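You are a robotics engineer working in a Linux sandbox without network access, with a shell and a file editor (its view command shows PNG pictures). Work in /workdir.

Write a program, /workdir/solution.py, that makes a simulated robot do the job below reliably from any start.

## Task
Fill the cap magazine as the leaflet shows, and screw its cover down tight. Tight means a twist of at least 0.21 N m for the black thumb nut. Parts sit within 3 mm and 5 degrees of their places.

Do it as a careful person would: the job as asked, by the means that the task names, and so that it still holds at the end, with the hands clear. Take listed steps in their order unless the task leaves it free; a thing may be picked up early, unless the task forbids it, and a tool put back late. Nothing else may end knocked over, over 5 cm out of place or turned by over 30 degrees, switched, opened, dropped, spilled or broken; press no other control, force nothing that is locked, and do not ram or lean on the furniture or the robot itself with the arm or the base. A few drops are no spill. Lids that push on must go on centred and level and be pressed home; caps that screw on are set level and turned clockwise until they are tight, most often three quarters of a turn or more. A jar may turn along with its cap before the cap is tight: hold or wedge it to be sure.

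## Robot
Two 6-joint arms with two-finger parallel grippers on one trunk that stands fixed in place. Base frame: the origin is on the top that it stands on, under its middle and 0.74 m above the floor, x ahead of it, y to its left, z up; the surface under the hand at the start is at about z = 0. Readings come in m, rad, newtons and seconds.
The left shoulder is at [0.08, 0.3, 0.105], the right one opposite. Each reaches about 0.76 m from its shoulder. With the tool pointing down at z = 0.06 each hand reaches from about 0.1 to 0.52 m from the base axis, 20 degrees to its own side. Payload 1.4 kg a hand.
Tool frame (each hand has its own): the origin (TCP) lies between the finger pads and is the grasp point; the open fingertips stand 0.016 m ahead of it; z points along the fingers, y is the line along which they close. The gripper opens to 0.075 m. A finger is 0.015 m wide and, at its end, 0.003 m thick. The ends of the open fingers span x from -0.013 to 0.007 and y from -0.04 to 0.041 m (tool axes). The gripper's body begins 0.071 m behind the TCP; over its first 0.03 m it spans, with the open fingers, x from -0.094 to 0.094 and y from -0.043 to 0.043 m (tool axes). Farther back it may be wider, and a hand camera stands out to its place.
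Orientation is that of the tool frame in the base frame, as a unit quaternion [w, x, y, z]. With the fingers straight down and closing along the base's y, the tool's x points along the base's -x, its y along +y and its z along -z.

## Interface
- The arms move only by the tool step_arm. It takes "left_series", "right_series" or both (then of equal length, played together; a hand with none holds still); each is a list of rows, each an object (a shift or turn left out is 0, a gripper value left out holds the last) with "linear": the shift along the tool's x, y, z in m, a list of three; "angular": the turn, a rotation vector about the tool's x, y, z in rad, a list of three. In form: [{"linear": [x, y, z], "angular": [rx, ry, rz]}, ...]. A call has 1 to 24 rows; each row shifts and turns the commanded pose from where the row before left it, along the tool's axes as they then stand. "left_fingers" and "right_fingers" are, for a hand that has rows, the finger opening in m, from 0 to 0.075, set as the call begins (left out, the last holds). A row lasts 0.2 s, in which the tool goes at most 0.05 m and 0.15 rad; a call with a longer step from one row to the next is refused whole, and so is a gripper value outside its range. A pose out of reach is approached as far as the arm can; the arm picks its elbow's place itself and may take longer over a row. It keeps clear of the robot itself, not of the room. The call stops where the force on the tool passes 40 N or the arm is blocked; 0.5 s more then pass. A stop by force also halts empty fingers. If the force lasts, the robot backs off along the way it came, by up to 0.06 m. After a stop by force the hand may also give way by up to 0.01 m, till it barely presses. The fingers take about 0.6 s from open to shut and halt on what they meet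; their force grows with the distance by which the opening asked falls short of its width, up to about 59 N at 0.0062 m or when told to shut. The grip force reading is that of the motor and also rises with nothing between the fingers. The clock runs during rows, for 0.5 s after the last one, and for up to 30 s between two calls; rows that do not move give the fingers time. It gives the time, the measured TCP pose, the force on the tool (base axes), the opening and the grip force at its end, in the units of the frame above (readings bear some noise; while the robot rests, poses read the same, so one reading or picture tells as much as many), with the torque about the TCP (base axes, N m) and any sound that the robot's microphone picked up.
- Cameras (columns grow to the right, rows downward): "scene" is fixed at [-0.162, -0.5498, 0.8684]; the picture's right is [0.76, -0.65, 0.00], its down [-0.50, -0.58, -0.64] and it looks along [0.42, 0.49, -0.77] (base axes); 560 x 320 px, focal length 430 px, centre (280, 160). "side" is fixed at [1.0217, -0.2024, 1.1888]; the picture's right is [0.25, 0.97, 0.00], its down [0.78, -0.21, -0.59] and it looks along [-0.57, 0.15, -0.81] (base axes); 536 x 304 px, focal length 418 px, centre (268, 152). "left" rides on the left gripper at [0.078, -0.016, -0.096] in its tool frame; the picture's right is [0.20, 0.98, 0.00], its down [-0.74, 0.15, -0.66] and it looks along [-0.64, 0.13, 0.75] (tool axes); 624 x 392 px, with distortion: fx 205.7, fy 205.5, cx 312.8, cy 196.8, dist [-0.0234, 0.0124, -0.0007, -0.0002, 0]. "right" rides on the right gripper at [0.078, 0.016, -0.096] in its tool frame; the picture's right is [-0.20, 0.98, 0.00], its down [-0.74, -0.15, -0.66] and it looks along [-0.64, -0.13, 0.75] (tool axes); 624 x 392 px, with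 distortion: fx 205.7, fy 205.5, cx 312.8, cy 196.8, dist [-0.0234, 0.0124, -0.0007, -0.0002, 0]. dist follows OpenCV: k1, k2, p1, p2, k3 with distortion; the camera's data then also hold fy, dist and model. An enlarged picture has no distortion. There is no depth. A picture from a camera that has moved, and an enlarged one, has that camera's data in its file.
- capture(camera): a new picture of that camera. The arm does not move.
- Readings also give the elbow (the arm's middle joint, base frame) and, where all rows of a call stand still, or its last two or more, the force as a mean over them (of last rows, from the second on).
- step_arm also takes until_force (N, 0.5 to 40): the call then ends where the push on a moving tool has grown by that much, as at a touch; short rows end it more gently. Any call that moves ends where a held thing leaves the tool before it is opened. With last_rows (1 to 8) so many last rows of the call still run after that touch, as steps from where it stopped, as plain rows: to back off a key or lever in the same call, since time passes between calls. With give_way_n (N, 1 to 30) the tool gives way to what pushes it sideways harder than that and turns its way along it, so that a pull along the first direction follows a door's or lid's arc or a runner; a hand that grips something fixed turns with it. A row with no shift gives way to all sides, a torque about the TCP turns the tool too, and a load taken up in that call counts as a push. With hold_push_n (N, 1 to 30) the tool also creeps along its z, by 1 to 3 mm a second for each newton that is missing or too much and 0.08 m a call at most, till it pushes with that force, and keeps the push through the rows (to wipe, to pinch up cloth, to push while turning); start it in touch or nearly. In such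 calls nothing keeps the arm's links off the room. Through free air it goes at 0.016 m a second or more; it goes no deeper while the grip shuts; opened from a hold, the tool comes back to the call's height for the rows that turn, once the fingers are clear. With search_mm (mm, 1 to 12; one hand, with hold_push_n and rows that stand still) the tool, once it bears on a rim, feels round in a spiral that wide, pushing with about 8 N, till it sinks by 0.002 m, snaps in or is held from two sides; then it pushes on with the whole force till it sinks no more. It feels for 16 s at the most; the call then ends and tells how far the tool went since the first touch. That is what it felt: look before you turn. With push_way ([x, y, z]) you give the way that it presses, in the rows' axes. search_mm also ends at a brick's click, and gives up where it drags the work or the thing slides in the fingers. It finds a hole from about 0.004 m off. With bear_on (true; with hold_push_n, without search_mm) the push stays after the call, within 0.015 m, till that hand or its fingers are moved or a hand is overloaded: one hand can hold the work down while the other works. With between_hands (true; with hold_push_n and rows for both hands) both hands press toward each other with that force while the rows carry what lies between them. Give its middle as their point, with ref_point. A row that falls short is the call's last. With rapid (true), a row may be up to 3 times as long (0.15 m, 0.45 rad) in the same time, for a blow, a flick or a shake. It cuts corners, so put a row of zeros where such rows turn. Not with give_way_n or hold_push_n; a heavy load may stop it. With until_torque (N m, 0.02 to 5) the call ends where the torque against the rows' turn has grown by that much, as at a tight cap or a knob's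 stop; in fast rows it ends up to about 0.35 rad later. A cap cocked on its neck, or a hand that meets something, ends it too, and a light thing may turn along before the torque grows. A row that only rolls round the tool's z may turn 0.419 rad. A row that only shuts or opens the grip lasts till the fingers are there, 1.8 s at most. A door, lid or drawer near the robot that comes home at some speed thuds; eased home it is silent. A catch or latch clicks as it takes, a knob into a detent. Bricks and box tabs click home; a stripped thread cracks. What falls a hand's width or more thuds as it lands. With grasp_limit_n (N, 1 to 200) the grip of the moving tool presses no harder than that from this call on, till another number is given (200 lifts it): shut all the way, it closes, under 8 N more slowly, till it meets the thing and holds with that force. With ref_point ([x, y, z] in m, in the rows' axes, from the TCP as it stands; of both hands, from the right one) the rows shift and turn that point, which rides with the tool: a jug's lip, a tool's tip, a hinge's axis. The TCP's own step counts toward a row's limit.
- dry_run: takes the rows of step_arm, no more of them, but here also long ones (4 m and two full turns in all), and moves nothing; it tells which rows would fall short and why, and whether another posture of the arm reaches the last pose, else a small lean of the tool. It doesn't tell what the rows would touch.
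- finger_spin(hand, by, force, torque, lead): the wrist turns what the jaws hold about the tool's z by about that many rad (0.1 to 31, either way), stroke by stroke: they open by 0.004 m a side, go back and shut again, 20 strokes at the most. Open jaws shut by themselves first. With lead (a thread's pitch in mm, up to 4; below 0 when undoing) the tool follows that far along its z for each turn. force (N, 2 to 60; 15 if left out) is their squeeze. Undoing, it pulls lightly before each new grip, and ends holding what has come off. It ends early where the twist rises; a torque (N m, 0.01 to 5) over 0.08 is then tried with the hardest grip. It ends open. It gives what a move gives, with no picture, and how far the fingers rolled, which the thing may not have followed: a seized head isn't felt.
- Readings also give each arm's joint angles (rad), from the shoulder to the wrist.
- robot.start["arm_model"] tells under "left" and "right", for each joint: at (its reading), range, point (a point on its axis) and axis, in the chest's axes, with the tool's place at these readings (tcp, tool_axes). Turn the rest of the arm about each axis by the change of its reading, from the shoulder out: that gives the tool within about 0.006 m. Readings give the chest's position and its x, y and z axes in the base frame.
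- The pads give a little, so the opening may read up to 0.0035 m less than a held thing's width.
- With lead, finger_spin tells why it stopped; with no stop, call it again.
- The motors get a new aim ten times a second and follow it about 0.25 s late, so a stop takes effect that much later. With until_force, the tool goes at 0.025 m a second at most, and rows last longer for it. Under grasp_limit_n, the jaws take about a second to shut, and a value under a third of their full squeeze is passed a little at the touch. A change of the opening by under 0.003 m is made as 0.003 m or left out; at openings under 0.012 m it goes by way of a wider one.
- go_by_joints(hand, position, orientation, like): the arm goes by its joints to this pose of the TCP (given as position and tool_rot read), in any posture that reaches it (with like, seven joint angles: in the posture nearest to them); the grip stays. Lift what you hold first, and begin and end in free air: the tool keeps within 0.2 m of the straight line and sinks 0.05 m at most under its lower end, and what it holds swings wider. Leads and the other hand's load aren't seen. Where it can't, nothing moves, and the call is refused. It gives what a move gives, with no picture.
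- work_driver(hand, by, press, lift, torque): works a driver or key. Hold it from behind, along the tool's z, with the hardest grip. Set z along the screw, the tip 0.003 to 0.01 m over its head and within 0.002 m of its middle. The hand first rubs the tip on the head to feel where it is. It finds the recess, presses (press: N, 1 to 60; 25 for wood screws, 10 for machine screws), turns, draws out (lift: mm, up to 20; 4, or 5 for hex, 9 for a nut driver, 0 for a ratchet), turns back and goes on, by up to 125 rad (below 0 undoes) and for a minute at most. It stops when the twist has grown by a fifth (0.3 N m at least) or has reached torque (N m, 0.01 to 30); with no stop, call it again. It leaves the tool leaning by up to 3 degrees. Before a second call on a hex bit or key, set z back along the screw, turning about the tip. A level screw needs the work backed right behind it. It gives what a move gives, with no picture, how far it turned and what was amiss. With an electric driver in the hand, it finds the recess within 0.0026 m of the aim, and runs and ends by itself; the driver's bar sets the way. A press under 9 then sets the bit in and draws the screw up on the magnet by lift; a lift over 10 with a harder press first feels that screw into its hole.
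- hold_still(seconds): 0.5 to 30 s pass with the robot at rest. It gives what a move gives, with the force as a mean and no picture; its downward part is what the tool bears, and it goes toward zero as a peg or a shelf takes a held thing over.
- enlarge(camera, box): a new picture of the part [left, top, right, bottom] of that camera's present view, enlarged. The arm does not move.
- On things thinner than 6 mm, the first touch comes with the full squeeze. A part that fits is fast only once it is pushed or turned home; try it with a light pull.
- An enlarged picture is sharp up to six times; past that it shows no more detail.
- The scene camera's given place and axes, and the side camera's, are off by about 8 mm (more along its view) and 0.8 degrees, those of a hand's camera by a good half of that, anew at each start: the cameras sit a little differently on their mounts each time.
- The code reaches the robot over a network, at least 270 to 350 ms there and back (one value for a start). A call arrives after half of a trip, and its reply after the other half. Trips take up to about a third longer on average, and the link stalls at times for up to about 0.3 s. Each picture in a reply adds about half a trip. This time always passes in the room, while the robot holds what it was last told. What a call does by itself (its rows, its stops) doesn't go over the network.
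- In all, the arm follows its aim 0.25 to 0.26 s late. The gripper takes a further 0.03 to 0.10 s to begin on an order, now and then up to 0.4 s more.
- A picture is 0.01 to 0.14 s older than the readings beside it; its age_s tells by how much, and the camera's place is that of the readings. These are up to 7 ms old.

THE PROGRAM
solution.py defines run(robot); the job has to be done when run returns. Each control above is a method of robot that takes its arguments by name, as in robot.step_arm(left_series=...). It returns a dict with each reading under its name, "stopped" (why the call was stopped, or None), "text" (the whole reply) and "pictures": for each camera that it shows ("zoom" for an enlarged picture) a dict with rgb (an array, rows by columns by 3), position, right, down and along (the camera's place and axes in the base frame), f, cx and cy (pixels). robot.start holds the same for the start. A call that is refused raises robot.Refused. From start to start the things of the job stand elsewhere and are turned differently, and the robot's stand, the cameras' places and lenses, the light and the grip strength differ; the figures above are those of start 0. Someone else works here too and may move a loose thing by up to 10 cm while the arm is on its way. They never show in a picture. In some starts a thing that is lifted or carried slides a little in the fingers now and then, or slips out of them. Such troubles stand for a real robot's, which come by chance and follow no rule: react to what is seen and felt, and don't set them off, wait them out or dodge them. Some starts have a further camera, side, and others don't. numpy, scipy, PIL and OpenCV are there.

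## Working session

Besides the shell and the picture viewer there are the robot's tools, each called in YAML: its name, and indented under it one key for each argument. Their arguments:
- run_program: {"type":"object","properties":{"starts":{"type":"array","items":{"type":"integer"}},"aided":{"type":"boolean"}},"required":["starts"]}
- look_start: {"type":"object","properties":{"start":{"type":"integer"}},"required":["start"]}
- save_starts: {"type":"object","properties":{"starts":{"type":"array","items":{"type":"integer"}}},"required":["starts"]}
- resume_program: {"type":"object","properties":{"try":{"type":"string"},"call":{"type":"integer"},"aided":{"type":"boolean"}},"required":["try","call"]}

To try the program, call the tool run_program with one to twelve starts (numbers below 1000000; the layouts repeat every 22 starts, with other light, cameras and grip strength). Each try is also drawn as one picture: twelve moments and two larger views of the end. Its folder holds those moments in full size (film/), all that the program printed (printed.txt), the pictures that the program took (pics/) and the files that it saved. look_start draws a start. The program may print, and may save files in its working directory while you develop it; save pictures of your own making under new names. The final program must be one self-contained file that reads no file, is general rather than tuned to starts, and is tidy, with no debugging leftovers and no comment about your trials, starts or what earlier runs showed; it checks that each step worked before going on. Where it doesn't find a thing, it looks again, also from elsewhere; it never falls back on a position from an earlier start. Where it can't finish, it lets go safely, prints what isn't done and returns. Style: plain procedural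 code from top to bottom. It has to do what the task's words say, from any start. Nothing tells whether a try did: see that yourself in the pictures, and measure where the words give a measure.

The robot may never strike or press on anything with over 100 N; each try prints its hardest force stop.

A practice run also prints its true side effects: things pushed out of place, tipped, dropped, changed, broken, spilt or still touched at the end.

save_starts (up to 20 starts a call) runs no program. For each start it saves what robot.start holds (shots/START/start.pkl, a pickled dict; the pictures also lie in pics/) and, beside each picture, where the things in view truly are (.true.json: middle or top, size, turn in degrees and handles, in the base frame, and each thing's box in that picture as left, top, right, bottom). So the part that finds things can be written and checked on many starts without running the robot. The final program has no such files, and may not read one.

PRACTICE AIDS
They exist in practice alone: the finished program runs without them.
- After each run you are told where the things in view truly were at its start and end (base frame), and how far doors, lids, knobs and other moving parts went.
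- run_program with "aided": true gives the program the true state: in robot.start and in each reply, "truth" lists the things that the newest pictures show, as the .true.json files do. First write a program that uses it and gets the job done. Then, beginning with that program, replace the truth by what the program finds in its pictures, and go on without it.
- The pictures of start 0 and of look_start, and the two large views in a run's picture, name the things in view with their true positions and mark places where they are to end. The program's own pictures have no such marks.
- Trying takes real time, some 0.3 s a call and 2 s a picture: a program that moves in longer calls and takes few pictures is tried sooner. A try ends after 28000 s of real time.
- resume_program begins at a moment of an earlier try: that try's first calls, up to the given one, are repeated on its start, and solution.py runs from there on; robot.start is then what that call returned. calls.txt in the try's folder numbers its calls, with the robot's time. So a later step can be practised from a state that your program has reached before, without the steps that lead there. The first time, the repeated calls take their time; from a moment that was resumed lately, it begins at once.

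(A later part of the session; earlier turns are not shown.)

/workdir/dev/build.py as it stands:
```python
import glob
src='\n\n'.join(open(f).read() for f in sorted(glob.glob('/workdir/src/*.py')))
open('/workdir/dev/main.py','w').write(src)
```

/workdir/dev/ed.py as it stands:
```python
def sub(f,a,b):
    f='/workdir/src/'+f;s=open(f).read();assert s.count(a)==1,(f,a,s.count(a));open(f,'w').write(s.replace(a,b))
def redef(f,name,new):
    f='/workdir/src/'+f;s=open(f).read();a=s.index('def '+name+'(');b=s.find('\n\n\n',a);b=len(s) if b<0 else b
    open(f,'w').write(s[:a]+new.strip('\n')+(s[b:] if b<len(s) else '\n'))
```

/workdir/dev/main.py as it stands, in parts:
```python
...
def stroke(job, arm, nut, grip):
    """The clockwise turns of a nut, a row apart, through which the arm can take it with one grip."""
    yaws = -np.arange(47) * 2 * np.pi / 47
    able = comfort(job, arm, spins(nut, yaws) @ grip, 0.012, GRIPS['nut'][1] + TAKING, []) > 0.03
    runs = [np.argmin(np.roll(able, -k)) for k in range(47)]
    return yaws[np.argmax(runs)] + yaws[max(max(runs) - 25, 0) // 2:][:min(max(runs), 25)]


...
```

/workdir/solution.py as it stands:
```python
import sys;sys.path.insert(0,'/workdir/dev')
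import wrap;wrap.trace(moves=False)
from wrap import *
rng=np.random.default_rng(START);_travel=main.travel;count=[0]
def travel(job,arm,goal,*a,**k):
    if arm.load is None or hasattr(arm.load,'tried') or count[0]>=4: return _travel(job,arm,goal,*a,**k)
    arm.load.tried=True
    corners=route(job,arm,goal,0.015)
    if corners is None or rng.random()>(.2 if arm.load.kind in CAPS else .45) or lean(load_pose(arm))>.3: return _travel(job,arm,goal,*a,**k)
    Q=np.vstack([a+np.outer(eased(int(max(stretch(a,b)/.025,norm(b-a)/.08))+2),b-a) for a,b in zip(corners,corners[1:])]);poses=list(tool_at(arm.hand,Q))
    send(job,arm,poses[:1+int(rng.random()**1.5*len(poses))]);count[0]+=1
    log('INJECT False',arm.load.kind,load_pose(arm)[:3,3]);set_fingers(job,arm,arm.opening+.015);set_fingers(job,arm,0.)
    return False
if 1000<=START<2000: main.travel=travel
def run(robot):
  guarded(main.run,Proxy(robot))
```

```bash
cd /workdir && cat > /tmp/e.py <<'EOF'
import sys; sys.path.insert(0,'dev')
from ed import sub
sub('85_nuts.py', "[:min(max(runs), 25)]", "[:np.clip(max(runs), 2, 25)]")
EOF
ls src; python3 /tmp/e.py; python3 dev/build.py; python3 - <<'EOF'
import ast,re,collections
s=open('/workdir/dev/main.py').read()
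t=ast.parse(s)
names=collections.Counter(n.id for n in ast.walk(t) if isinstance(n,ast.Name) and isinstance(n.ctx,ast.Load))
top=[]
for n in t.body:
    if isinstance(n,ast.FunctionDef): top.append(n.name)
    elif isinstance(n,ast.Assign):
        for x in n.targets:
            top+= [y.id for y in ast.walk(x) if isinstance(y,ast.Name)]
    elif isinstance(n,(ast.Import,ast.ImportFrom)): top+=[a.asname or a.name for a in n.names]
print('unused top', [n for n in top if not names[n]])
for f in t.body:
    if isinstance(f,ast.FunctionDef):
        loads={n.id for n in ast.walk(f) if isinstance(n,ast.Name) and isinstance(n.ctx,ast.Load)}
        stores={n.id for n in ast.walk(f) if isinstance(n,ast.Name) and isinstance(n.ctx,ast.Store)}|{a.arg for a in f.args.args}
        u=[x for x in stores-loads if x!='_']
        if u: print(f.name,u)
print(max(len(l) for l in s.splitlines()), [l for l in s.splitlines() if re.search(r'open\(|pickle|truth|print\(',l)])
EOF
cp dev/main.py solution.py; python3 -c "import solution"
```

```text
00_head.py
10_kin.py
20_models.py
30_fit.py
40_calibrate.py
50_space.py
60_move.py
70_look.py
75_survey.py
77_fallen.py
80_handle.py
85_nuts.py
90_run.py
unused top []
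139 ["        print('The robot refused a call:', refusal)", "        print('Not done, still to be put in place:', ', '.join(NAMES[kind] for kind in to_do))", "        print('Not done:', job.slack_nuts, 'thumb nut(s) did not get tight.')", "        print('The magazine is filled and its cover is screwed down tight.')"]
```

run_program:
  starts: [88,89,92,93,94,102,103,105,107,108,100,104]
  aided: false

```text
start 88: the program ran to its end; ended at 1686 s after 1292 calls; force stops 0; side effects: none; picture: runs/034_start88/film.png
truly, at the start (base frame, m): blue drum middle [0.191, 0.221, 0.015], turned 70.0 degrees; domed weld cap middle [0.518, 0.323, 0.011], turned 180.0 degrees; domed weld cap middle [0.525, 0.225, 0.011], turned -154.0 degrees; domed weld cap middle [0.198, 0.128, 0.011], turned 166.0 degrees; domed weld cap middle [0.361, 0.38, 0.011], turned -142.0 degrees; domed weld cap middle [0.528, 0.076, 0.011], turned -11.0 degrees; green drum middle [0.135, -0.068, 0.015], turned -99.0 degrees; flat weld cap middle [0.286, -0.199, 0.011], turned 97.0 degrees; flat weld cap middle [0.377, -0.412, 0.011], turned -137.0 degrees; flat weld cap middle [0.524, -0.354, 0.011], turned 76.0 degrees; flat weld cap middle [0.168, -0.224, 0.011], turned -5.0 degrees; flat weld cap middle [0.149, -0.183, 0.011], turned -4.0 degrees; clear magazine cover middle [0.443, 0.005, 0.013], turned -89.0 degrees; black thumb nut middle [0.237, -0.383, 0.008], turned 175.0 degrees; black thumb nut middle [0.291, -0.269, 0.008], turned 102.0 degrees; leaflet middle [0.654, -0.025, 0.133], turned -90.0 degrees
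truly, at the end (base frame, m): blue drum middle [0.3, 0.062, 0.045], turned 53.0 degrees; domed weld cap middle [0.29, 0.095, 0.046], turned 125.0 degrees; domed weld cap middle [0.29, 0.029, 0.046], turned 163.0 degrees; domed weld cap middle [0.328, 0.042, 0.046], turned 172.0 degrees; domed weld cap middle [0.267, 0.062, 0.046], turned 118.0 degrees; domed weld cap middle [0.328, 0.081, 0.046], turned -2.0 degrees; green drum middle [0.3, -0.062, 0.045], turned -162.0 degrees; flat weld cap middle [0.327, -0.082, 0.046], turned 120.0 degrees; flat weld cap middle [0.289, -0.03, 0.046], turned -52.0 degrees; flat weld cap middle [0.289, -0.095, 0.046], turned 132.0 degrees; flat weld cap middle [0.266, -0.061, 0.046], turned 23.0 degrees; flat weld cap middle [0.327, -0.042, 0.046], turned 21.0 degrees; clear magazine cover middle [0.301, 0.0, 0.074], turned -90.0 degrees; black thumb nut middle [0.3, 0.062, 0.072], turned -35.0 degrees; black thumb nut middle [0.3, -0.062, 0.072], turned -162.0 degrees
The magazine is filled and its cover is screwed down tight.

start 89: the program ran to its end; ended at 1168 s after 856 calls; force stops 0; side effects: none; picture: runs/034_start89/film.png
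truly, at the start (base frame, m): blue drum middle [0.181, 0.193, 0.015], turned -162.0 degrees; domed weld cap middle [0.225, 0.299, 0.011], turned 21.0 degrees; domed weld cap middle [0.586, 0.302, 0.011], turned -163.0 degrees; domed weld cap middle [0.152, 0.088, 0.011], turned -30.0 degrees; domed weld cap middle [0.511, 0.207, 0.011], turned -179.0 degrees; domed weld cap middle [0.506, 0.338, 0.011], turned 121.0 degrees; green drum middle [0.218, -0.239, 0.015], turned -87.0 degrees; flat weld cap middle [0.297, -0.279, 0.011], turned 109.0 degrees; flat weld cap middle [0.149, -0.026, 0.011], turned -82.0 degrees; flat weld cap middle [0.382, -0.434, 0.011], turned -132.0 degrees; flat weld cap middle [0.447, -0.35, 0.011], turned 72.0 degrees; flat weld cap middle [0.1, 0.006, 0.011], turned -159.0 degrees; clear magazine cover middle [0.464, 0.017, 0.013], turned -82.0 degrees; black thumb nut middle [0.227, -0.371, 0.008], turned -93.0 degrees; black thumb nut middle [0.311, -0.374, 0.008], turned 63.0 degrees; leaflet middle [0.654, 0.0, 0.133], turned -92.0 degrees
truly, at the end (base frame, m): blue drum middle [0.3, 0.062, 0.045], turned 126.0 degrees; domed weld cap middle [0.291, 0.03, 0.046], turned -73.0 degrees; domed weld cap middle [0.267, 0.062, 0.046], turned 158.0 degrees; domed weld cap middle [0.328, 0.082, 0.046], turned 32.0 degrees; domed weld cap middle [0.29, 0.095, 0.046], turned 153.0 degrees; domed weld cap middle [0.328, 0.042, 0.046], turned 67.0 degrees; green drum middle [0.3, -0.062, 0.045], turned -19.0 degrees; flat weld cap middle [0.327, -0.081, 0.046], turned 114.0 degrees; flat weld cap middle [0.327, -0.042, 0.046], turned -107.0 degrees; flat weld cap middle [0.29, -0.029, 0.046], turned -48.0 degrees; flat weld cap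 middle [0.266, -0.061, 0.046], turned 107.0 degrees; flat weld cap middle [0.289, -0.093, 0.046], turned -153.0 degrees; clear magazine cover middle [0.3, 0.0, 0.074], turned -90.0 degrees; black thumb nut middle [0.3, -0.062, 0.072], turned 63.0 degrees; black thumb nut middle [0.3, 0.062, 0.072], turned -154.0 degrees; gate bolt middle [0.537, -0.648, 0.36], slid to 0.0 (shut 0.0, open 0.05)
truly, parts that move: gate bolt slides from 0 (shut) to 50 (open) mm: 0 at the start, 0 to 0 on the way, 0 at the end
The magazine is filled and its cover is screwed down tight.

start 92: the program ran to its end; ended at 1342 s after 919 calls; force stops 0; side effects: none; picture: runs/034_start92/film.png
truly, at the start (base frame, m): blue drum middle [0.185, 0.019, 0.015], turned -98.0 degrees; domed weld cap middle [0.491, 0.047, 0.011], turned 148.0 degrees; domed weld cap middle [0.171, -0.265, 0.011], turned 150.0 degrees; domed weld cap middle [0.137, -0.178, 0.011], turned -24.0 degrees; domed weld cap middle [0.527, 0.126, 0.011], turned 111.0 degrees; domed weld cap middle [0.193, 0.111, 0.011], turned -1.0 degrees; green drum middle [0.154, -0.436, 0.015], turned -107.0 degrees; flat weld cap middle [0.325, -0.463, 0.011], turned -39.0 degrees; flat weld cap middle [0.124, -0.218, 0.011], turned 90.0 degrees; flat weld cap middle [0.502, -0.516, 0.011], turned 96.0 degrees; flat weld cap middle [0.58, -0.446, 0.011], turned 63.0 degrees; flat weld cap middle [0.493, -0.371, 0.011], turned -85.0 degrees; clear magazine cover middle [0.449, -0.19, 0.013], turned -93.0 degrees; black thumb nut middle [0.267, -0.434, 0.008], turned 23.0 degrees; black thumb nut middle [0.169, -0.598, 0.008], turned -2.0 degrees
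truly, at the end (base frame, m): blue drum middle [0.3, -0.138, 0.045], turned -161.0 degrees; domed weld cap middle [0.289, -0.105, 0.046], turned 115.0 degrees; domed weld cap middle [0.29, -0.17, 0.046], turned -107.0 degrees; domed weld cap middle [0.327, -0.157, 0.046], turned -35.0 degrees; domed weld cap middle [0.266, -0.138, 0.046], turned 76.0 degrees; domed weld cap middle [0.327, -0.117, 0.046], turned -37.0 degrees; green drum middle [0.3, -0.262, 0.045], turned -17.0 degrees; flat weld cap middle [0.289, -0.229, 0.046], turned 60.0 degrees; flat weld cap middle [0.29, -0.294, 0.046], turned 77.0 degrees; flat weld cap middle [0.266, -0.261, 0.046], turned 135.0 degrees; flat weld cap middle [0.328, -0.241, 0.046], turned 97.0 degrees; flat weld cap middle [0.327, -0.281, 0.046], turned -78.0 degrees; clear magazine cover middle [0.3, -0.199, 0.074], turned -90.0 degrees; black thumb nut middle [0.3, -0.262, 0.072], turned 123.0 degrees; black thumb nut middle [0.3, -0.138, 0.072], turned 164.0 degrees
The magazine is filled and its cover is screwed down tight.

start 93: the program ran to its end; ended at 1216 s after 861 calls; force stops 0; side effects: none; picture: runs/034_start93/film.png
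truly, at the start (base frame, m): blue drum middle [0.155, 0.172, 0.015], turned 111.0 degrees; domed weld cap middle [0.32, 0.255, 0.011], turned 124.0 degrees; domed weld cap middle [0.488, 0.44, 0.011], turned -106.0 degrees; domed weld cap middle [0.226, 0.31, 0.011], turned 158.0 degrees; domed weld cap middle [0.385, 0.47, 0.011], turned 137.0 degrees; domed weld cap middle [0.295, 0.446, 0.011], turned 85.0 degrees; green drum middle [0.123, -0.083, 0.015], turned -69.0 degrees; flat weld cap middle [0.145, 0.011, 0.011], turned 178.0 degrees; flat weld cap middle [0.192, -0.28, 0.011], turned -115.0 degrees; flat weld cap middle [0.515, -0.094, 0.011], turned -114.0 degrees; flat weld cap middle [0.496, -0.213, 0.011], turned 85.0 degrees; clear magazine cover middle [0.429, 0.09, 0.013], turned -88.0 degrees; black thumb nut middle [0.252, -0.24, 0.008], turned -53.0 degrees; black thumb nut middle [0.278, -0.084, 0.008], turned 97.0 degrees; leaflet middle [0.641, 0.127, 0.133], turned -91.0 degrees
truly, at the end (base frame, m): blue drum middle [0.3, 0.162, 0.045], turned 125.0 degrees; domed weld cap middle [0.327, 0.141, 0.046], turned 177.0 degrees; domed weld cap middle [0.267, 0.162, 0.046], turned -159.0 degrees; domed weld cap middle [0.328, 0.181, 0.046], turned 126.0 degrees; domed weld cap middle [0.291, 0.194, 0.046], turned 112.0 degrees; green drum middle [0.3, 0.038, 0.045], turned -18.0 degrees; flat weld cap middle [0.328, 0.018, 0.046], turned -158.0 degrees; flat weld cap middle [0.265, 0.038, 0.046], turned 0.0 degrees; flat weld cap middle [0.327, 0.058, 0.046], turned -128.0 degrees; clear magazine cover middle [0.299, 0.1, 0.074], turned -90.0 degrees; black thumb nut middle [0.3, 0.038, 0.072], turned 55.0 degrees; black thumb nut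 middle [0.3, 0.162, 0.072], turned -163.0 degrees
The magazine is filled and its cover is screwed down tight.

start 94: the program ran to its end; ended at 1168 s after 869 calls; force stops 0; side effects: none; picture: runs/034_start94/film.png
truly, at the start (base frame, m): blue drum middle [0.308, 0.357, 0.015], turned -25.0 degrees; domed weld cap middle [0.34, 0.468, 0.011], turned -113.0 degrees; domed weld cap middle [0.511, 0.251, 0.011], turned 100.0 degrees; domed weld cap middle [0.398, 0.516, 0.011], turned 177.0 degrees; domed weld cap middle [0.169, 0.346, 0.011], turned -21.0 degrees; domed weld cap middle [0.436, 0.247, 0.011], turned -145.0 degrees; green drum middle [0.198, -0.153, 0.015], turned 15.0 degrees; flat weld cap middle [0.494, -0.052, 0.011], turned 34.0 degrees; flat weld cap middle [0.205, 0.101, 0.011], turned 140.0 degrees; flat weld cap middle [0.299, -0.109, 0.011], turned 160.0 degrees; flat weld cap middle [0.492, -0.251, 0.011], turned -103.0 degrees; flat weld cap middle [0.118, 0.06, 0.011], turned 112.0 degrees; clear magazine cover middle [0.446, 0.102, 0.013], turned -90.0 degrees; black thumb nut middle [0.258, -0.318, 0.008], turned 89.0 degrees; black thumb nut middle [0.308, -0.249, 0.008], turned -114.0 degrees; leaflet middle [0.627, -0.007, 0.133], turned -93.0 degrees
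truly, at the end (base frame, m): blue drum middle [0.3, 0.162, 0.045], turned -90.0 degrees; domed weld cap middle [0.29, 0.13, 0.046], turned 172.0 degrees; domed weld cap middle [0.327, 0.142, 0.046], turned 81.0 degrees; domed weld cap middle [0.267, 0.162, 0.046], turned 136.0 degrees; domed weld cap middle [0.29, 0.194, 0.046], turned -102.0 degrees; domed weld cap middle [0.329, 0.182, 0.046], turned -138.0 degrees; green drum middle [0.3, 0.038, 0.045], turned 54.0 degrees; flat weld cap middle [0.289, 0.005, 0.046], turned 53.0 degrees; flat weld cap middle [0.327, 0.058, 0.046], turned -169.0 degrees; flat weld cap middle [0.328, 0.017, 0.046], turned 172.0 degrees; flat weld cap middle [0.265, 0.037, 0.046], turned -73.0 degrees; flat weld cap middle [0.29, 0.069, 0.046], turned 143.0 degrees; clear magazine cover middle [0.301, 0.099, 0.074], turned -90.0 degrees; black thumb nut middle [0.3, 0.038, 0.072], turned -142.0 degrees; black thumb nut middle [0.3, 0.162, 0.072], turned 15.0 degrees
The magazine is filled and its cover is screwed down tight.

start 102: the program ran to its end; ended at 1285 s after 894 calls; force stops 0; side effects: none; picture: runs/034_start102/film.png
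truly, at the start (base frame, m): blue drum middle [0.561, 0.397, 0.015], turned -99.0 degrees; domed weld cap middle [0.319, 0.511, 0.011], turned -120.0 degrees; domed weld cap middle [0.267, 0.371, 0.011], turned 141.0 degrees; domed weld cap middle [0.148, 0.168, 0.011], turned -73.0 degrees; domed weld cap middle [0.169, 0.231, 0.011], turned -118.0 degrees; domed weld cap middle [0.118, 0.403, 0.011], turned -63.0 degrees; green drum middle [0.316, -0.328, 0.015], turned -3.0 degrees; flat weld cap middle [0.141, -0.016, 0.011], turned 80.0 degrees; flat weld cap middle [0.241, -0.114, 0.011], turned -122.0 degrees; flat weld cap middle [0.1, 0.031, 0.011], turned 142.0 degrees; flat weld cap middle [0.377, -0.242, 0.011], turned -159.0 degrees; flat weld cap middle [0.498, -0.183, 0.011], turned 4.0 degrees; clear magazine cover middle [0.441, 0.115, 0.013], turned -88.0 degrees; black thumb nut middle [0.223, 0.006, 0.008], turned -6.0 degrees; black thumb nut middle [0.52, -0.258, 0.008], turned 178.0 degrees; leaflet middle [0.641, 0.063, 0.133], turned -91.0 degrees
truly, at the end (base frame, m): blue drum middle [0.3, 0.162, 0.045], turned -163.0 degrees; domed weld cap middle [0.29, 0.194, 0.046], turned 144.0 degrees; domed weld cap middle [0.328, 0.142, 0.046], turned -80.0 degrees; domed weld cap middle [0.329, 0.181, 0.046], turned -135.0 degrees; domed weld cap middle [0.266, 0.162, 0.046], turned -90.0 degrees; green drum middle [0.3, 0.038, 0.045], turned 54.0 degrees; flat weld cap middle [0.328, 0.058, 0.046], turned 147.0 degrees; flat weld cap middle [0.29, 0.07, 0.046], turned -97.0 degrees; flat weld cap middle [0.329, 0.018, 0.046], turned -173.0 degrees; flat weld cap middle [0.266, 0.038, 0.046], turned -123.0 degrees; clear magazine cover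 middle [0.3, 0.101, 0.074], turned -90.0 degrees; black thumb nut middle [0.3, 0.162, 0.072], turned -163.0 degrees; black thumb nut middle [0.3, 0.038, 0.072], turned -55.0 degrees; gate bolt middle [0.537, -0.548, 0.36], slid to 0.0 (shut 0.0, open 0.05)
truly, parts that move: gate bolt slides from 0 (shut) to 50 (open) mm: 0 at the start, 0 to 0 on the way, 0 at the end
The magazine is filled and its cover is screwed down tight.

start 103: the program ran to its end; ended at 1211 s after 905 calls; force stops 0; side effects: none; picture: runs/034_start103/film.png
truly, at the start (base frame, m): blue drum middle [0.184, 0.413, 0.015], turned 114.0 degrees; domed weld cap middle [0.199, 0.174, 0.011], turned 126.0 degrees; domed weld cap middle [0.317, 0.303, 0.011], turned -158.0 degrees; domed weld cap middle [0.213, 0.267, 0.011], turned 68.0 degrees; domed weld cap middle [0.277, 0.344, 0.011], turned 175.0 degrees; domed weld cap middle [0.453, 0.239, 0.011], turned -60.0 degrees; green drum middle [0.141, 0.013, 0.015], turned -130.0 degrees; flat weld cap middle [0.538, -0.213, 0.011], turned 103.0 degrees; flat weld cap middle [0.499, -0.222, 0.011], turned 178.0 degrees; flat weld cap middle [0.202, -0.192, 0.011], turned -153.0 degrees; flat weld cap middle [0.239, -0.314, 0.011], turned 74.0 degrees; flat weld cap middle [0.347, -0.276, 0.011], turned -117.0 degrees; clear magazine cover middle [0.45, 0.1, 0.013], turned -90.0 degrees; black thumb nut middle [0.311, -0.152, 0.008], turned -93.0 degrees; black thumb nut middle [0.312, -0.068, 0.008], turned -165.0 degrees; leaflet middle [0.634, 0.086, 0.133], turned -95.0 degrees
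truly, at the end (base frame, m): blue drum middle [0.3, 0.162, 0.045], turned -18.0 degrees; domed weld cap middle [0.29, 0.194, 0.046], turned 99.0 degrees; domed weld cap middle [0.266, 0.163, 0.046], turned 62.0 degrees; domed weld cap middle [0.327, 0.182, 0.046], turned 160.0 degrees; domed weld cap middle [0.327, 0.142, 0.046], turned -82.0 degrees; green drum middle [0.3, 0.038, 0.045], turned -90.0 degrees; flat weld cap middle [0.328, 0.019, 0.046], turned -103.0 degrees; flat weld cap middle [0.266, 0.039, 0.046], turned 150.0 degrees; flat weld cap middle [0.29, 0.071, 0.046], turned -50.0 degrees; clear magazine cover middle [0.301, 0.1, 0.074], turned -90.0 degrees; black thumb nut middle [0.3, 0.038, 0.072], turned 11.0 degrees; black thumb nut middle [0.3, 0.162, 0.072], turned -71.0 degrees
The magazine is filled and its cover is screwed down tight.

start 105: the program ran to its end; ended at 1220 s after 876 calls; force stops 0; side effects: none; picture: runs/034_start105/film.png
truly, at the start (base frame, m): blue drum middle [0.164, 0.038, 0.015], turned -75.0 degrees; domed weld cap middle [0.489, 0.158, 0.011], turned 13.0 degrees; domed weld cap middle [0.256, 0.173, 0.011], turned 7.0 degrees; domed weld cap middle [0.232, 0.335, 0.011], turned -146.0 degrees; domed weld cap middle [0.493, 0.222, 0.011], turned 176.0 degrees; domed weld cap middle [0.31, 0.351, 0.011], turned -42.0 degrees; green drum middle [0.292, -0.309, 0.015], turned 88.0 degrees; flat weld cap middle [0.265, -0.193, 0.011], turned 17.0 degrees; flat weld cap middle [0.129, -0.211, 0.011], turned 15.0 degrees; flat weld cap middle [0.331, -0.42, 0.011], turned 14.0 degrees; flat weld cap middle [0.49, -0.285, 0.011], turned 175.0 degrees; flat weld cap middle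 [0.18, -0.264, 0.011], turned -116.0 degrees; clear magazine cover middle [0.471, 0.0, 0.013], turned -89.0 degrees; black thumb nut middle [0.499, -0.21, 0.008], turned -8.0 degrees; black thumb nut middle [0.157, -0.079, 0.008], turned -173.0 degrees; leaflet middle [0.651, -0.001, 0.133], turned -88.0 degrees
truly, at the end (base frame, m): blue drum middle [0.3, 0.062, 0.045], turned -91.0 degrees; domed weld cap middle [0.327, 0.042, 0.046], turned -6.0 degrees; domed weld cap middle [0.289, 0.029, 0.046], turned -21.0 degrees; domed weld cap middle [0.266, 0.062, 0.046], turned 168.0 degrees; domed weld cap middle [0.289, 0.094, 0.046], turned 142.0 degrees; domed weld cap middle [0.327, 0.081, 0.046], turned -57.0 degrees; green drum middle [0.3, -0.062, 0.045], turned 126.0 degrees; flat weld cap middle [0.328, -0.081, 0.046], turned -7.0 degrees; flat weld cap middle [0.29, -0.093, 0.046], turned 72.0 degrees; flat weld cap middle [0.328, -0.042, 0.046], turned 81.0 degrees; flat weld cap middle [0.266, -0.061, 0.046], turned 2.0 degrees; clear magazine cover middle [0.301, 0.0, 0.074], turned -90.0 degrees; black thumb nut middle [0.3, -0.062, 0.072], turned 99.0 degrees; black thumb nut middle [0.3, 0.062, 0.072], turned -86.0 degrees
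The magazine is filled and its cover is screwed down tight.

start 107: the program ran to its end; ended at 1290 s after 928 calls; force stops 0; side effects: none; picture: runs/034_start107/film.png
truly, at the start (base frame, m): blue drum middle [0.422, 0.444, 0.015], turned 26.0 degrees; domed weld cap middle [0.451, 0.34, 0.011], turned -13.0 degrees; domed weld cap middle [0.18, 0.096, 0.011], turned -69.0 degrees; domed weld cap middle [0.595, 0.265, 0.011], turned 117.0 degrees; domed weld cap middle [0.294, 0.262, 0.011], turned -13.0 degrees; domed weld cap middle [0.484, 0.141, 0.011], turned 171.0 degrees; green drum middle [0.172, -0.033, 0.015], turned -19.0 degrees; flat weld cap middle [0.305, -0.173, 0.011], turned 56.0 degrees; flat weld cap middle [0.201, -0.199, 0.011], turned 145.0 degrees; flat weld cap middle [0.175, -0.164, 0.011], turned -5.0 degrees; flat weld cap middle [0.507, -0.269, 0.011], turned -50.0 degrees; flat weld cap middle [0.267, -0.225, 0.011], turned -124.0 degrees; clear magazine cover middle [0.467, -0.01, 0.013], turned -88.0 degrees; black thumb nut middle [0.506, -0.327, 0.008], turned -123.0 degrees; black thumb nut middle [0.506, -0.228, 0.008], turned -90.0 degrees; leaflet middle [0.649, 0.0, 0.133], turned -90.0 degrees
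truly, at the end (base frame, m): blue drum middle [0.3, 0.062, 0.045], turned -18.0 degrees; domed weld cap middle [0.328, 0.081, 0.046], turned -19.0 degrees; domed weld cap middle [0.328, 0.041, 0.046], turned -67.0 degrees; domed weld cap middle [0.267, 0.061, 0.046], turned 101.0 degrees; domed weld cap middle [0.289, 0.029, 0.046], turned -70.0 degrees; domed weld cap middle [0.289, 0.094, 0.046], turned 153.0 degrees; green drum middle [0.3, -0.062, 0.045], turned -18.0 degrees; flat weld cap middle [0.289, -0.029, 0.046], turned 91.0 degrees; flat weld cap middle [0.289, -0.094, 0.046], turned -167.0 degrees; flat weld cap middle [0.266, -0.061, 0.046], turned -17.0 degrees; flat weld cap middle [0.327, -0.041, 0.046], turned -15.0 degrees; flat weld cap middle [0.327, -0.081, 0.046], turned -128.0 degrees; clear magazine cover middle [0.301, 0.001, 0.074], turned -90.0 degrees; black thumb nut middle [0.3, 0.062, 0.072], turned 11.0 degrees; black thumb nut middle [0.3, -0.062, 0.072], turned 21.0 degrees
The magazine is filled and its cover is screwed down tight.

start 108: the program ran to its end; ended at 1223 s after 872 calls; force stops 0; side effects: none; picture: runs/034_start108/film.png
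truly, at the start (base frame, m): blue drum middle [0.226, 0.32, 0.015], turned -164.0 degrees; domed weld cap middle [0.179, 0.473, 0.011], turned 170.0 degrees; domed weld cap middle [0.528, 0.145, 0.011], turned -36.0 degrees; domed weld cap middle [0.491, 0.277, 0.011], turned -25.0 degrees; domed weld cap middle [0.204, 0.228, 0.011], turned -122.0 degrees; domed weld cap middle [0.514, 0.312, 0.011], turned -2.0 degrees; green drum middle [0.146, -0.06, 0.015], turned 154.0 degrees; flat weld cap middle [0.283, -0.289, 0.011], turned -105.0 degrees; flat weld cap middle [0.217, -0.167, 0.011], turned -95.0 degrees; flat weld cap middle [0.237, -0.246, 0.011], turned 33.0 degrees; flat weld cap middle [0.284, -0.248, 0.011], turned -54.0 degrees; flat weld cap middle [0.197, -0.208, 0.011], turned 177.0 degrees; clear magazine cover middle [0.432, 0.121, 0.013], turned -97.0 degrees; black thumb nut middle [0.309, -0.193, 0.008], turned 92.0 degrees; black thumb nut middle [0.513, -0.199, 0.008], turned 65.0 degrees; leaflet middle [0.656, 0.102, 0.133], turned -89.0 degrees
truly, at the end (base frame, m): blue drum middle [0.3, 0.162, 0.045], turned 125.0 degrees; domed weld cap middle [0.291, 0.195, 0.046], turned 76.0 degrees; domed weld cap middle [0.267, 0.162, 0.046], turned -40.0 degrees; domed weld cap middle [0.328, 0.181, 0.046], turned -44.0 degrees; domed weld cap middle [0.29, 0.13, 0.046], turned -59.0 degrees; domed weld cap middle [0.328, 0.142, 0.046], turned -30.0 degrees; green drum middle [0.3, 0.038, 0.045], turned -162.0 degrees; flat weld cap middle [0.29, 0.07, 0.046], turned -42.0 degrees; flat weld cap middle [0.328, 0.059, 0.046], turned -80.0 degrees; flat weld cap middle [0.328, 0.019, 0.046], turned 1.0 degrees; flat weld cap middle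 [0.29, 0.006, 0.046], turned -130.0 degrees; clear magazine cover middle [0.3, 0.101, 0.074], turned -90.0 degrees; black thumb nut middle [0.3, 0.038, 0.072], turned -177.0 degrees; black thumb nut middle [0.3, 0.162, 0.072], turned 95.0 degrees
The magazine is filled and its cover is screwed down tight.

start 100: the program ran to its end; ended at 1775 s after 1334 calls; force stops 0; side effects: none; picture: runs/034_start100/film.png
truly, at the start (base frame, m): blue drum middle [0.353, 0.371, 0.015], turned -70.0 degrees; domed weld cap middle [0.13, 0.278, 0.011], turned 141.0 degrees; domed weld cap middle [0.124, -0.054, 0.011], turned -5.0 degrees; domed weld cap middle [0.211, 0.179, 0.011], turned -170.0 degrees; domed weld cap middle [0.437, 0.098, 0.011], turned -155.0 degrees; green drum middle [0.01, -0.114, 0.015], turned 7.0 degrees; flat weld cap middle [0.177, -0.275, 0.011], turned 40.0 degrees; flat weld cap middle [0.263, -0.394, 0.011], turned -35.0 degrees; flat weld cap middle [0.438, -0.258, 0.011], turned 82.0 degrees; flat weld cap middle [0.484, -0.273, 0.011], turned 92.0 degrees; flat weld cap middle [0.207, -0.345, 0.011], turned -20.0 degrees; clear magazine cover middle [0.392, -0.05, 0.013], turned -100.0 degrees; black thumb nut middle [0.176, -0.415, 0.008], turned -167.0 degrees; black thumb nut middle [0.248, -0.264, 0.008], turned -95.0 degrees; leaflet middle [0.594, -0.003, 0.133], turned -86.0 degrees
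truly, at the end (base frame, m): blue drum middle [0.25, 0.012, 0.045], turned -19.0 degrees; domed weld cap middle [0.24, 0.045, 0.046], turned -127.0 degrees; domed weld cap middle [0.278, 0.031, 0.046], turned 151.0 degrees; domed weld cap middle [0.24, -0.02, 0.046], turned -15.0 degrees; domed weld cap middle [0.217, 0.012, 0.046], turned -114.0 degrees; domed weld cap middle [0.278, -0.009, 0.046], turned 155.0 degrees; green drum middle [0.25, -0.112, 0.045], turned 126.0 degrees; flat weld cap middle [0.24, -0.145, 0.046], turned 136.0 degrees; flat weld cap middle [0.217, -0.113, 0.046], turned 14.0 degrees; flat weld cap middle [0.278, -0.132, 0.046], turned 85.0 degrees; flat weld cap middle [0.278, -0.092, 0.046], turned 133.0 degrees; flat weld cap middle [0.239, -0.08, 0.046], turned 108.0 degrees; clear magazine cover middle [0.251, -0.05, 0.074], turned -90.0 degrees; black thumb nut middle [0.25, -0.112, 0.072], turned 32.0 degrees; black thumb nut middle [0.25, 0.012, 0.072], turned 27.0 degrees
The magazine is filled and its cover is screwed down tight.

start 104: the program ran to its end; ended at 1331 s after 1020 calls; force stops 0; side effects: none; picture: runs/034_start104/film.png
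truly, at the start (base frame, m): blue drum middle [0.234, 0.363, 0.015], turned -161.0 degrees; domed weld cap middle [0.589, 0.453, 0.011], turned 19.0 degrees; domed weld cap middle [0.33, 0.275, 0.011], turned -109.0 degrees; domed weld cap middle [0.504, 0.407, 0.011], turned -119.0 degrees; domed weld cap middle [0.131, 0.168, 0.011], turned -114.0 degrees; domed weld cap middle [0.182, 0.139, 0.011], turned -102.0 degrees; green drum middle [0.139, -0.056, 0.015], turned 143.0 degrees; flat weld cap middle [0.438, -0.04, 0.011], turned -156.0 degrees; flat weld cap middle [0.297, -0.272, 0.011], turned -126.0 degrees; flat weld cap middle [0.266, -0.225, 0.011], turned -24.0 degrees; flat weld cap middle [0.501, -0.079, 0.011], turned -40.0 degrees; flat weld cap middle [0.368, 0.09, 0.011], turned 84.0 degrees; clear magazine cover middle [0.448, 0.103, 0.013], turned -92.0 degrees; black thumb nut middle [0.524, -0.219, 0.008], turned 115.0 degrees; black thumb nut middle [0.28, -0.342, 0.008], turned 66.0 degrees; leaflet middle [0.647, 0.11, 0.133], turned -85.0 degrees
truly, at the end (base frame, m): blue drum middle [0.3, 0.162, 0.045], turned 126.0 degrees; domed weld cap middle [0.29, 0.194, 0.046], turned -28.0 degrees; domed weld cap middle [0.328, 0.181, 0.046], turned -103.0 degrees; domed weld cap middle [0.267, 0.162, 0.046], turned -163.0 degrees; domed weld cap middle [0.328, 0.141, 0.046], turned -121.0 degrees; green drum middle [0.3, 0.038, 0.045], turned -162.0 degrees; flat weld cap middle [0.266, 0.039, 0.046], turned -86.0 degrees; flat weld cap middle [0.327, 0.059, 0.046], turned 5.0 degrees; flat weld cap middle [0.289, 0.007, 0.046], turned -22.0 degrees; flat weld cap middle [0.289, 0.07, 0.046], turned 95.0 degrees; clear magazine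 cover middle [0.301, 0.1, 0.074], turned -90.0 degrees; black thumb nut middle [0.3, 0.038, 0.072], turned -128.0 degrees; black thumb nut middle [0.3, 0.162, 0.072], turned -165.0 degrees; gate bolt middle [0.537, -0.548, 0.36], slid to 0.0 (shut 0.0, open 0.05)
truly, parts that move: gate bolt slides from 0 (shut) to 50 (open) mm: 0 at the start, 0 to 0 on the way, 0 at the end
The magazine is filled and its cover is screwed down tight.
```

```bash
cd /workdir; ls runs/034_start93; ls runs/034_start93/film; ls runs/034_start93/pics | tail -12; tail -30 runs/034_start93/calls.txt | cut -c1-260; cat dev/show.py
```

```text
calls.txt
film
film.png
pics
printed.txt
solution.py
00_0s.png
01_49s.png
02_85s.png
03_135s.png
04_212s.png
05_292s.png
06_444s.png
07_576s.png
08_709s.png
09_873s.png
10_1027s.png
11_1216s.png
836_zoom.json
836_zoom.png
837_zoom.json
837_zoom.png
840_zoom.json
840_zoom.png
841_zoom.json
841_zoom.png
922_zoom.json
922_zoom.png
923_zoom.json
923_zoom.png
832 1153.4 s step_arm
833 1154.6 s step_arm
834 1156.0 s step_arm
835 1161.7 s step_arm
836 1163.2 s step_arm
837 1169.0 s step_arm
838 1170.1 s step_arm
839 1171.2 s step_arm
840 1172.7 s step_arm
841 1178.7 s step_arm
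842 1180.2 s step_arm
843 1185.7 s step_arm
844 1186.8 s step_arm
845 1188.2 s step_arm
846 1190.1 s step_arm
847 1192.0 s step_arm
848 1193.9 s step_arm
849 1195.8 s step_arm
850 1197.7 s step_arm
851 1199.6 s step_arm
852 1201.5 s step_arm
853 1203.3 s step_arm
854 1205.2 s step_arm
855 1207.1 s step_arm
856 1208.4 s step_arm
857 1209.7 s step_arm
858 1211.3 s step_arm
859 1211.7 s enlarge
860 1212.4 s enlarge
861 1216.3 s step_arm
import sys,glob,cv2;sys.path.insert(0,'/workdir/dev');import vis
run=f'/workdir/runs/{sys.argv[1]}';want=set()
for a in sys.argv[2:]:
    lo,_,hi=a.partition('-');want|=set(range(int(lo),int(hi or lo)+1))
fs=[f for f in sorted(glob.glob(run+'/ov/*.jpg')) if int(f[-9:-4]) in want][-20:]
vis.save(vis.grid([cv2.imread(f)[...,::-1] for f in fs],4),'/tmp/m.png')
```

View /workdir/runs/034_start93/film.png

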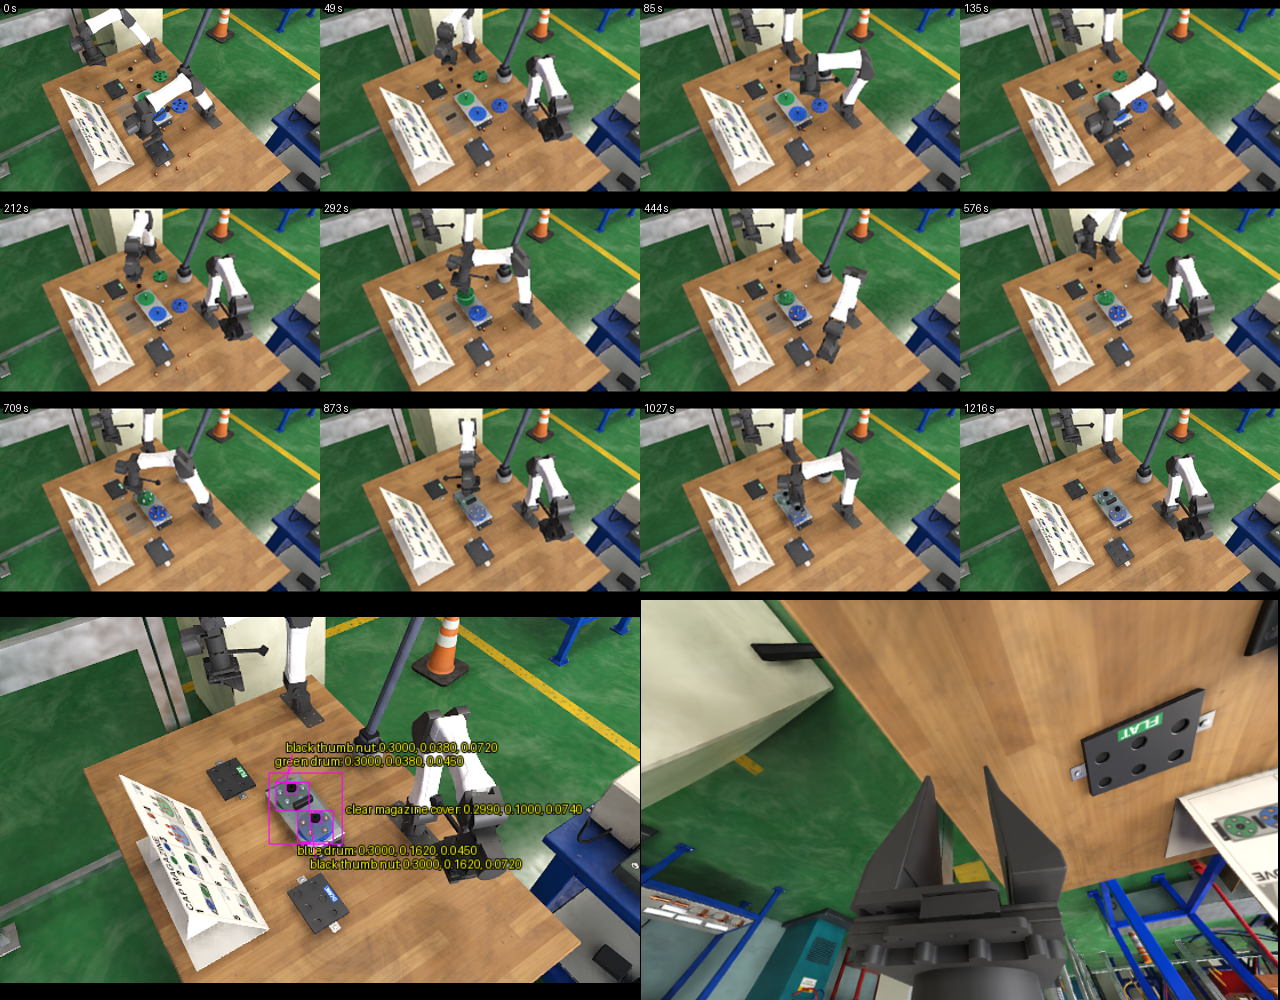

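```bash
cd /workdir && cat > /tmp/v.py <<'EOF'
import glob,json,cv2,sys,numpy as np,os
sys.path.insert(0,'dev')
rows=[]
for s in sys.argv[1:]:
    fs=sorted(glob.glob(f'runs/034_start{s}/pics/*_zoom.png'),key=lambda f:int(os.path.basename(f).split('_')[0]))
    info=[(f,json.load(open(f[:-3]+'json'))) for f in fs[-60:]]
    wide=[f for f,j in info if j['f']<900]
    print(s,len(fs),[(os.path.basename(f)[:4],int(j['f'])) for f,j in info[-34:]])
EOF
python3 /tmp/v.py 93 102
```

```text
93 321 [('667_', 1245), ('669_', 429), ('670_', 1244), ('674_', 384), ('675_', 1244), ('685_', 416), ('686_', 1242), ('688_', 206), ('691_', 201), ('696_', 201), ('698_', 218), ('699_', 201), ('703_', 221), ('704_', 201), ('716_', 248), ('717_', 201), ('720_', 1135), ('723_', 1244), ('727_', 1245), ('729_', 510), ('730_', 1245), ('732_', 546), ('733_', 1245), ('816_', 269), ('817_', 1241), ('822_', 1072), ('827_', 1244), ('834_', 1245), ('836_', 495), ('837_', 1245), ('840_', 524), ('841_', 1245), ('922_', 248), ('923_', 1242)]
102 341 [('699_', 1244), ('701_', 420), ('702_', 1244), ('705_', 378), ('706_', 1244), ('720_', 416), ('721_', 1239), ('724_', 201), ('729_', 201), ('736_', 201), ('738_', 239), ('739_', 201), ('743_', 228), ('744_', 201), ('755_', 272), ('756_', 207), ('760_', 1045), ('765_', 1244), ('772_', 1225), ('775_', 454), ('776_', 1225), ('779_', 492), ('780_', 1225), ('864_', 235), ('865_', 1241), ('870_', 1169), ('872_', 1244), ('879_', 1244), ('882_', 507), ('883_', 1244), ('886_', 539), ('887_', 1244), ('954_', 208), ('955_', 1241)]
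```

```bash
cd /workdir && cat > /tmp/v.py <<'EOF'
import glob,json,cv2,sys,numpy as np,os
rows=[]
for s in sys.argv[2:]:
    fs=sorted(glob.glob(f'runs/034_start{s}/pics/*_zoom.png'),key=lambda f:int(os.path.basename(f).split('_')[0]))
    info=[(f,json.load(open(f[:-3]+'json'))['f']) for f in fs[-70:]]
    wide=[f for f,v in info if v<300]
    pick=[wide[-8],wide[-4],wide[-1]]
    row=[]
    for f in pick:
        im=cv2.imread(f); k=min(600/im.shape[1],380/im.shape[0]); im=cv2.resize(im,None,fx=k,fy=k,interpolation=cv2.INTER_CUBIC)
        t=np.zeros((380,600,3),np.uint8); t[:im.shape[0],:im.shape[1]]=im
        cv2.putText(t,f'{s} {os.path.basename(f)[:4]}',(5,20),0,0.7,(0,255,255),2); row.append(t)
    rows.append(np.hstack(row))
cv2.imwrite(sys.argv[1],np.vstack(rows))
EOF
python3 /tmp/v.py /tmp/a.png 93 102 103; python3 /tmp/v.py /tmp/b.png 104 105 108
```

```text
(no output)
```

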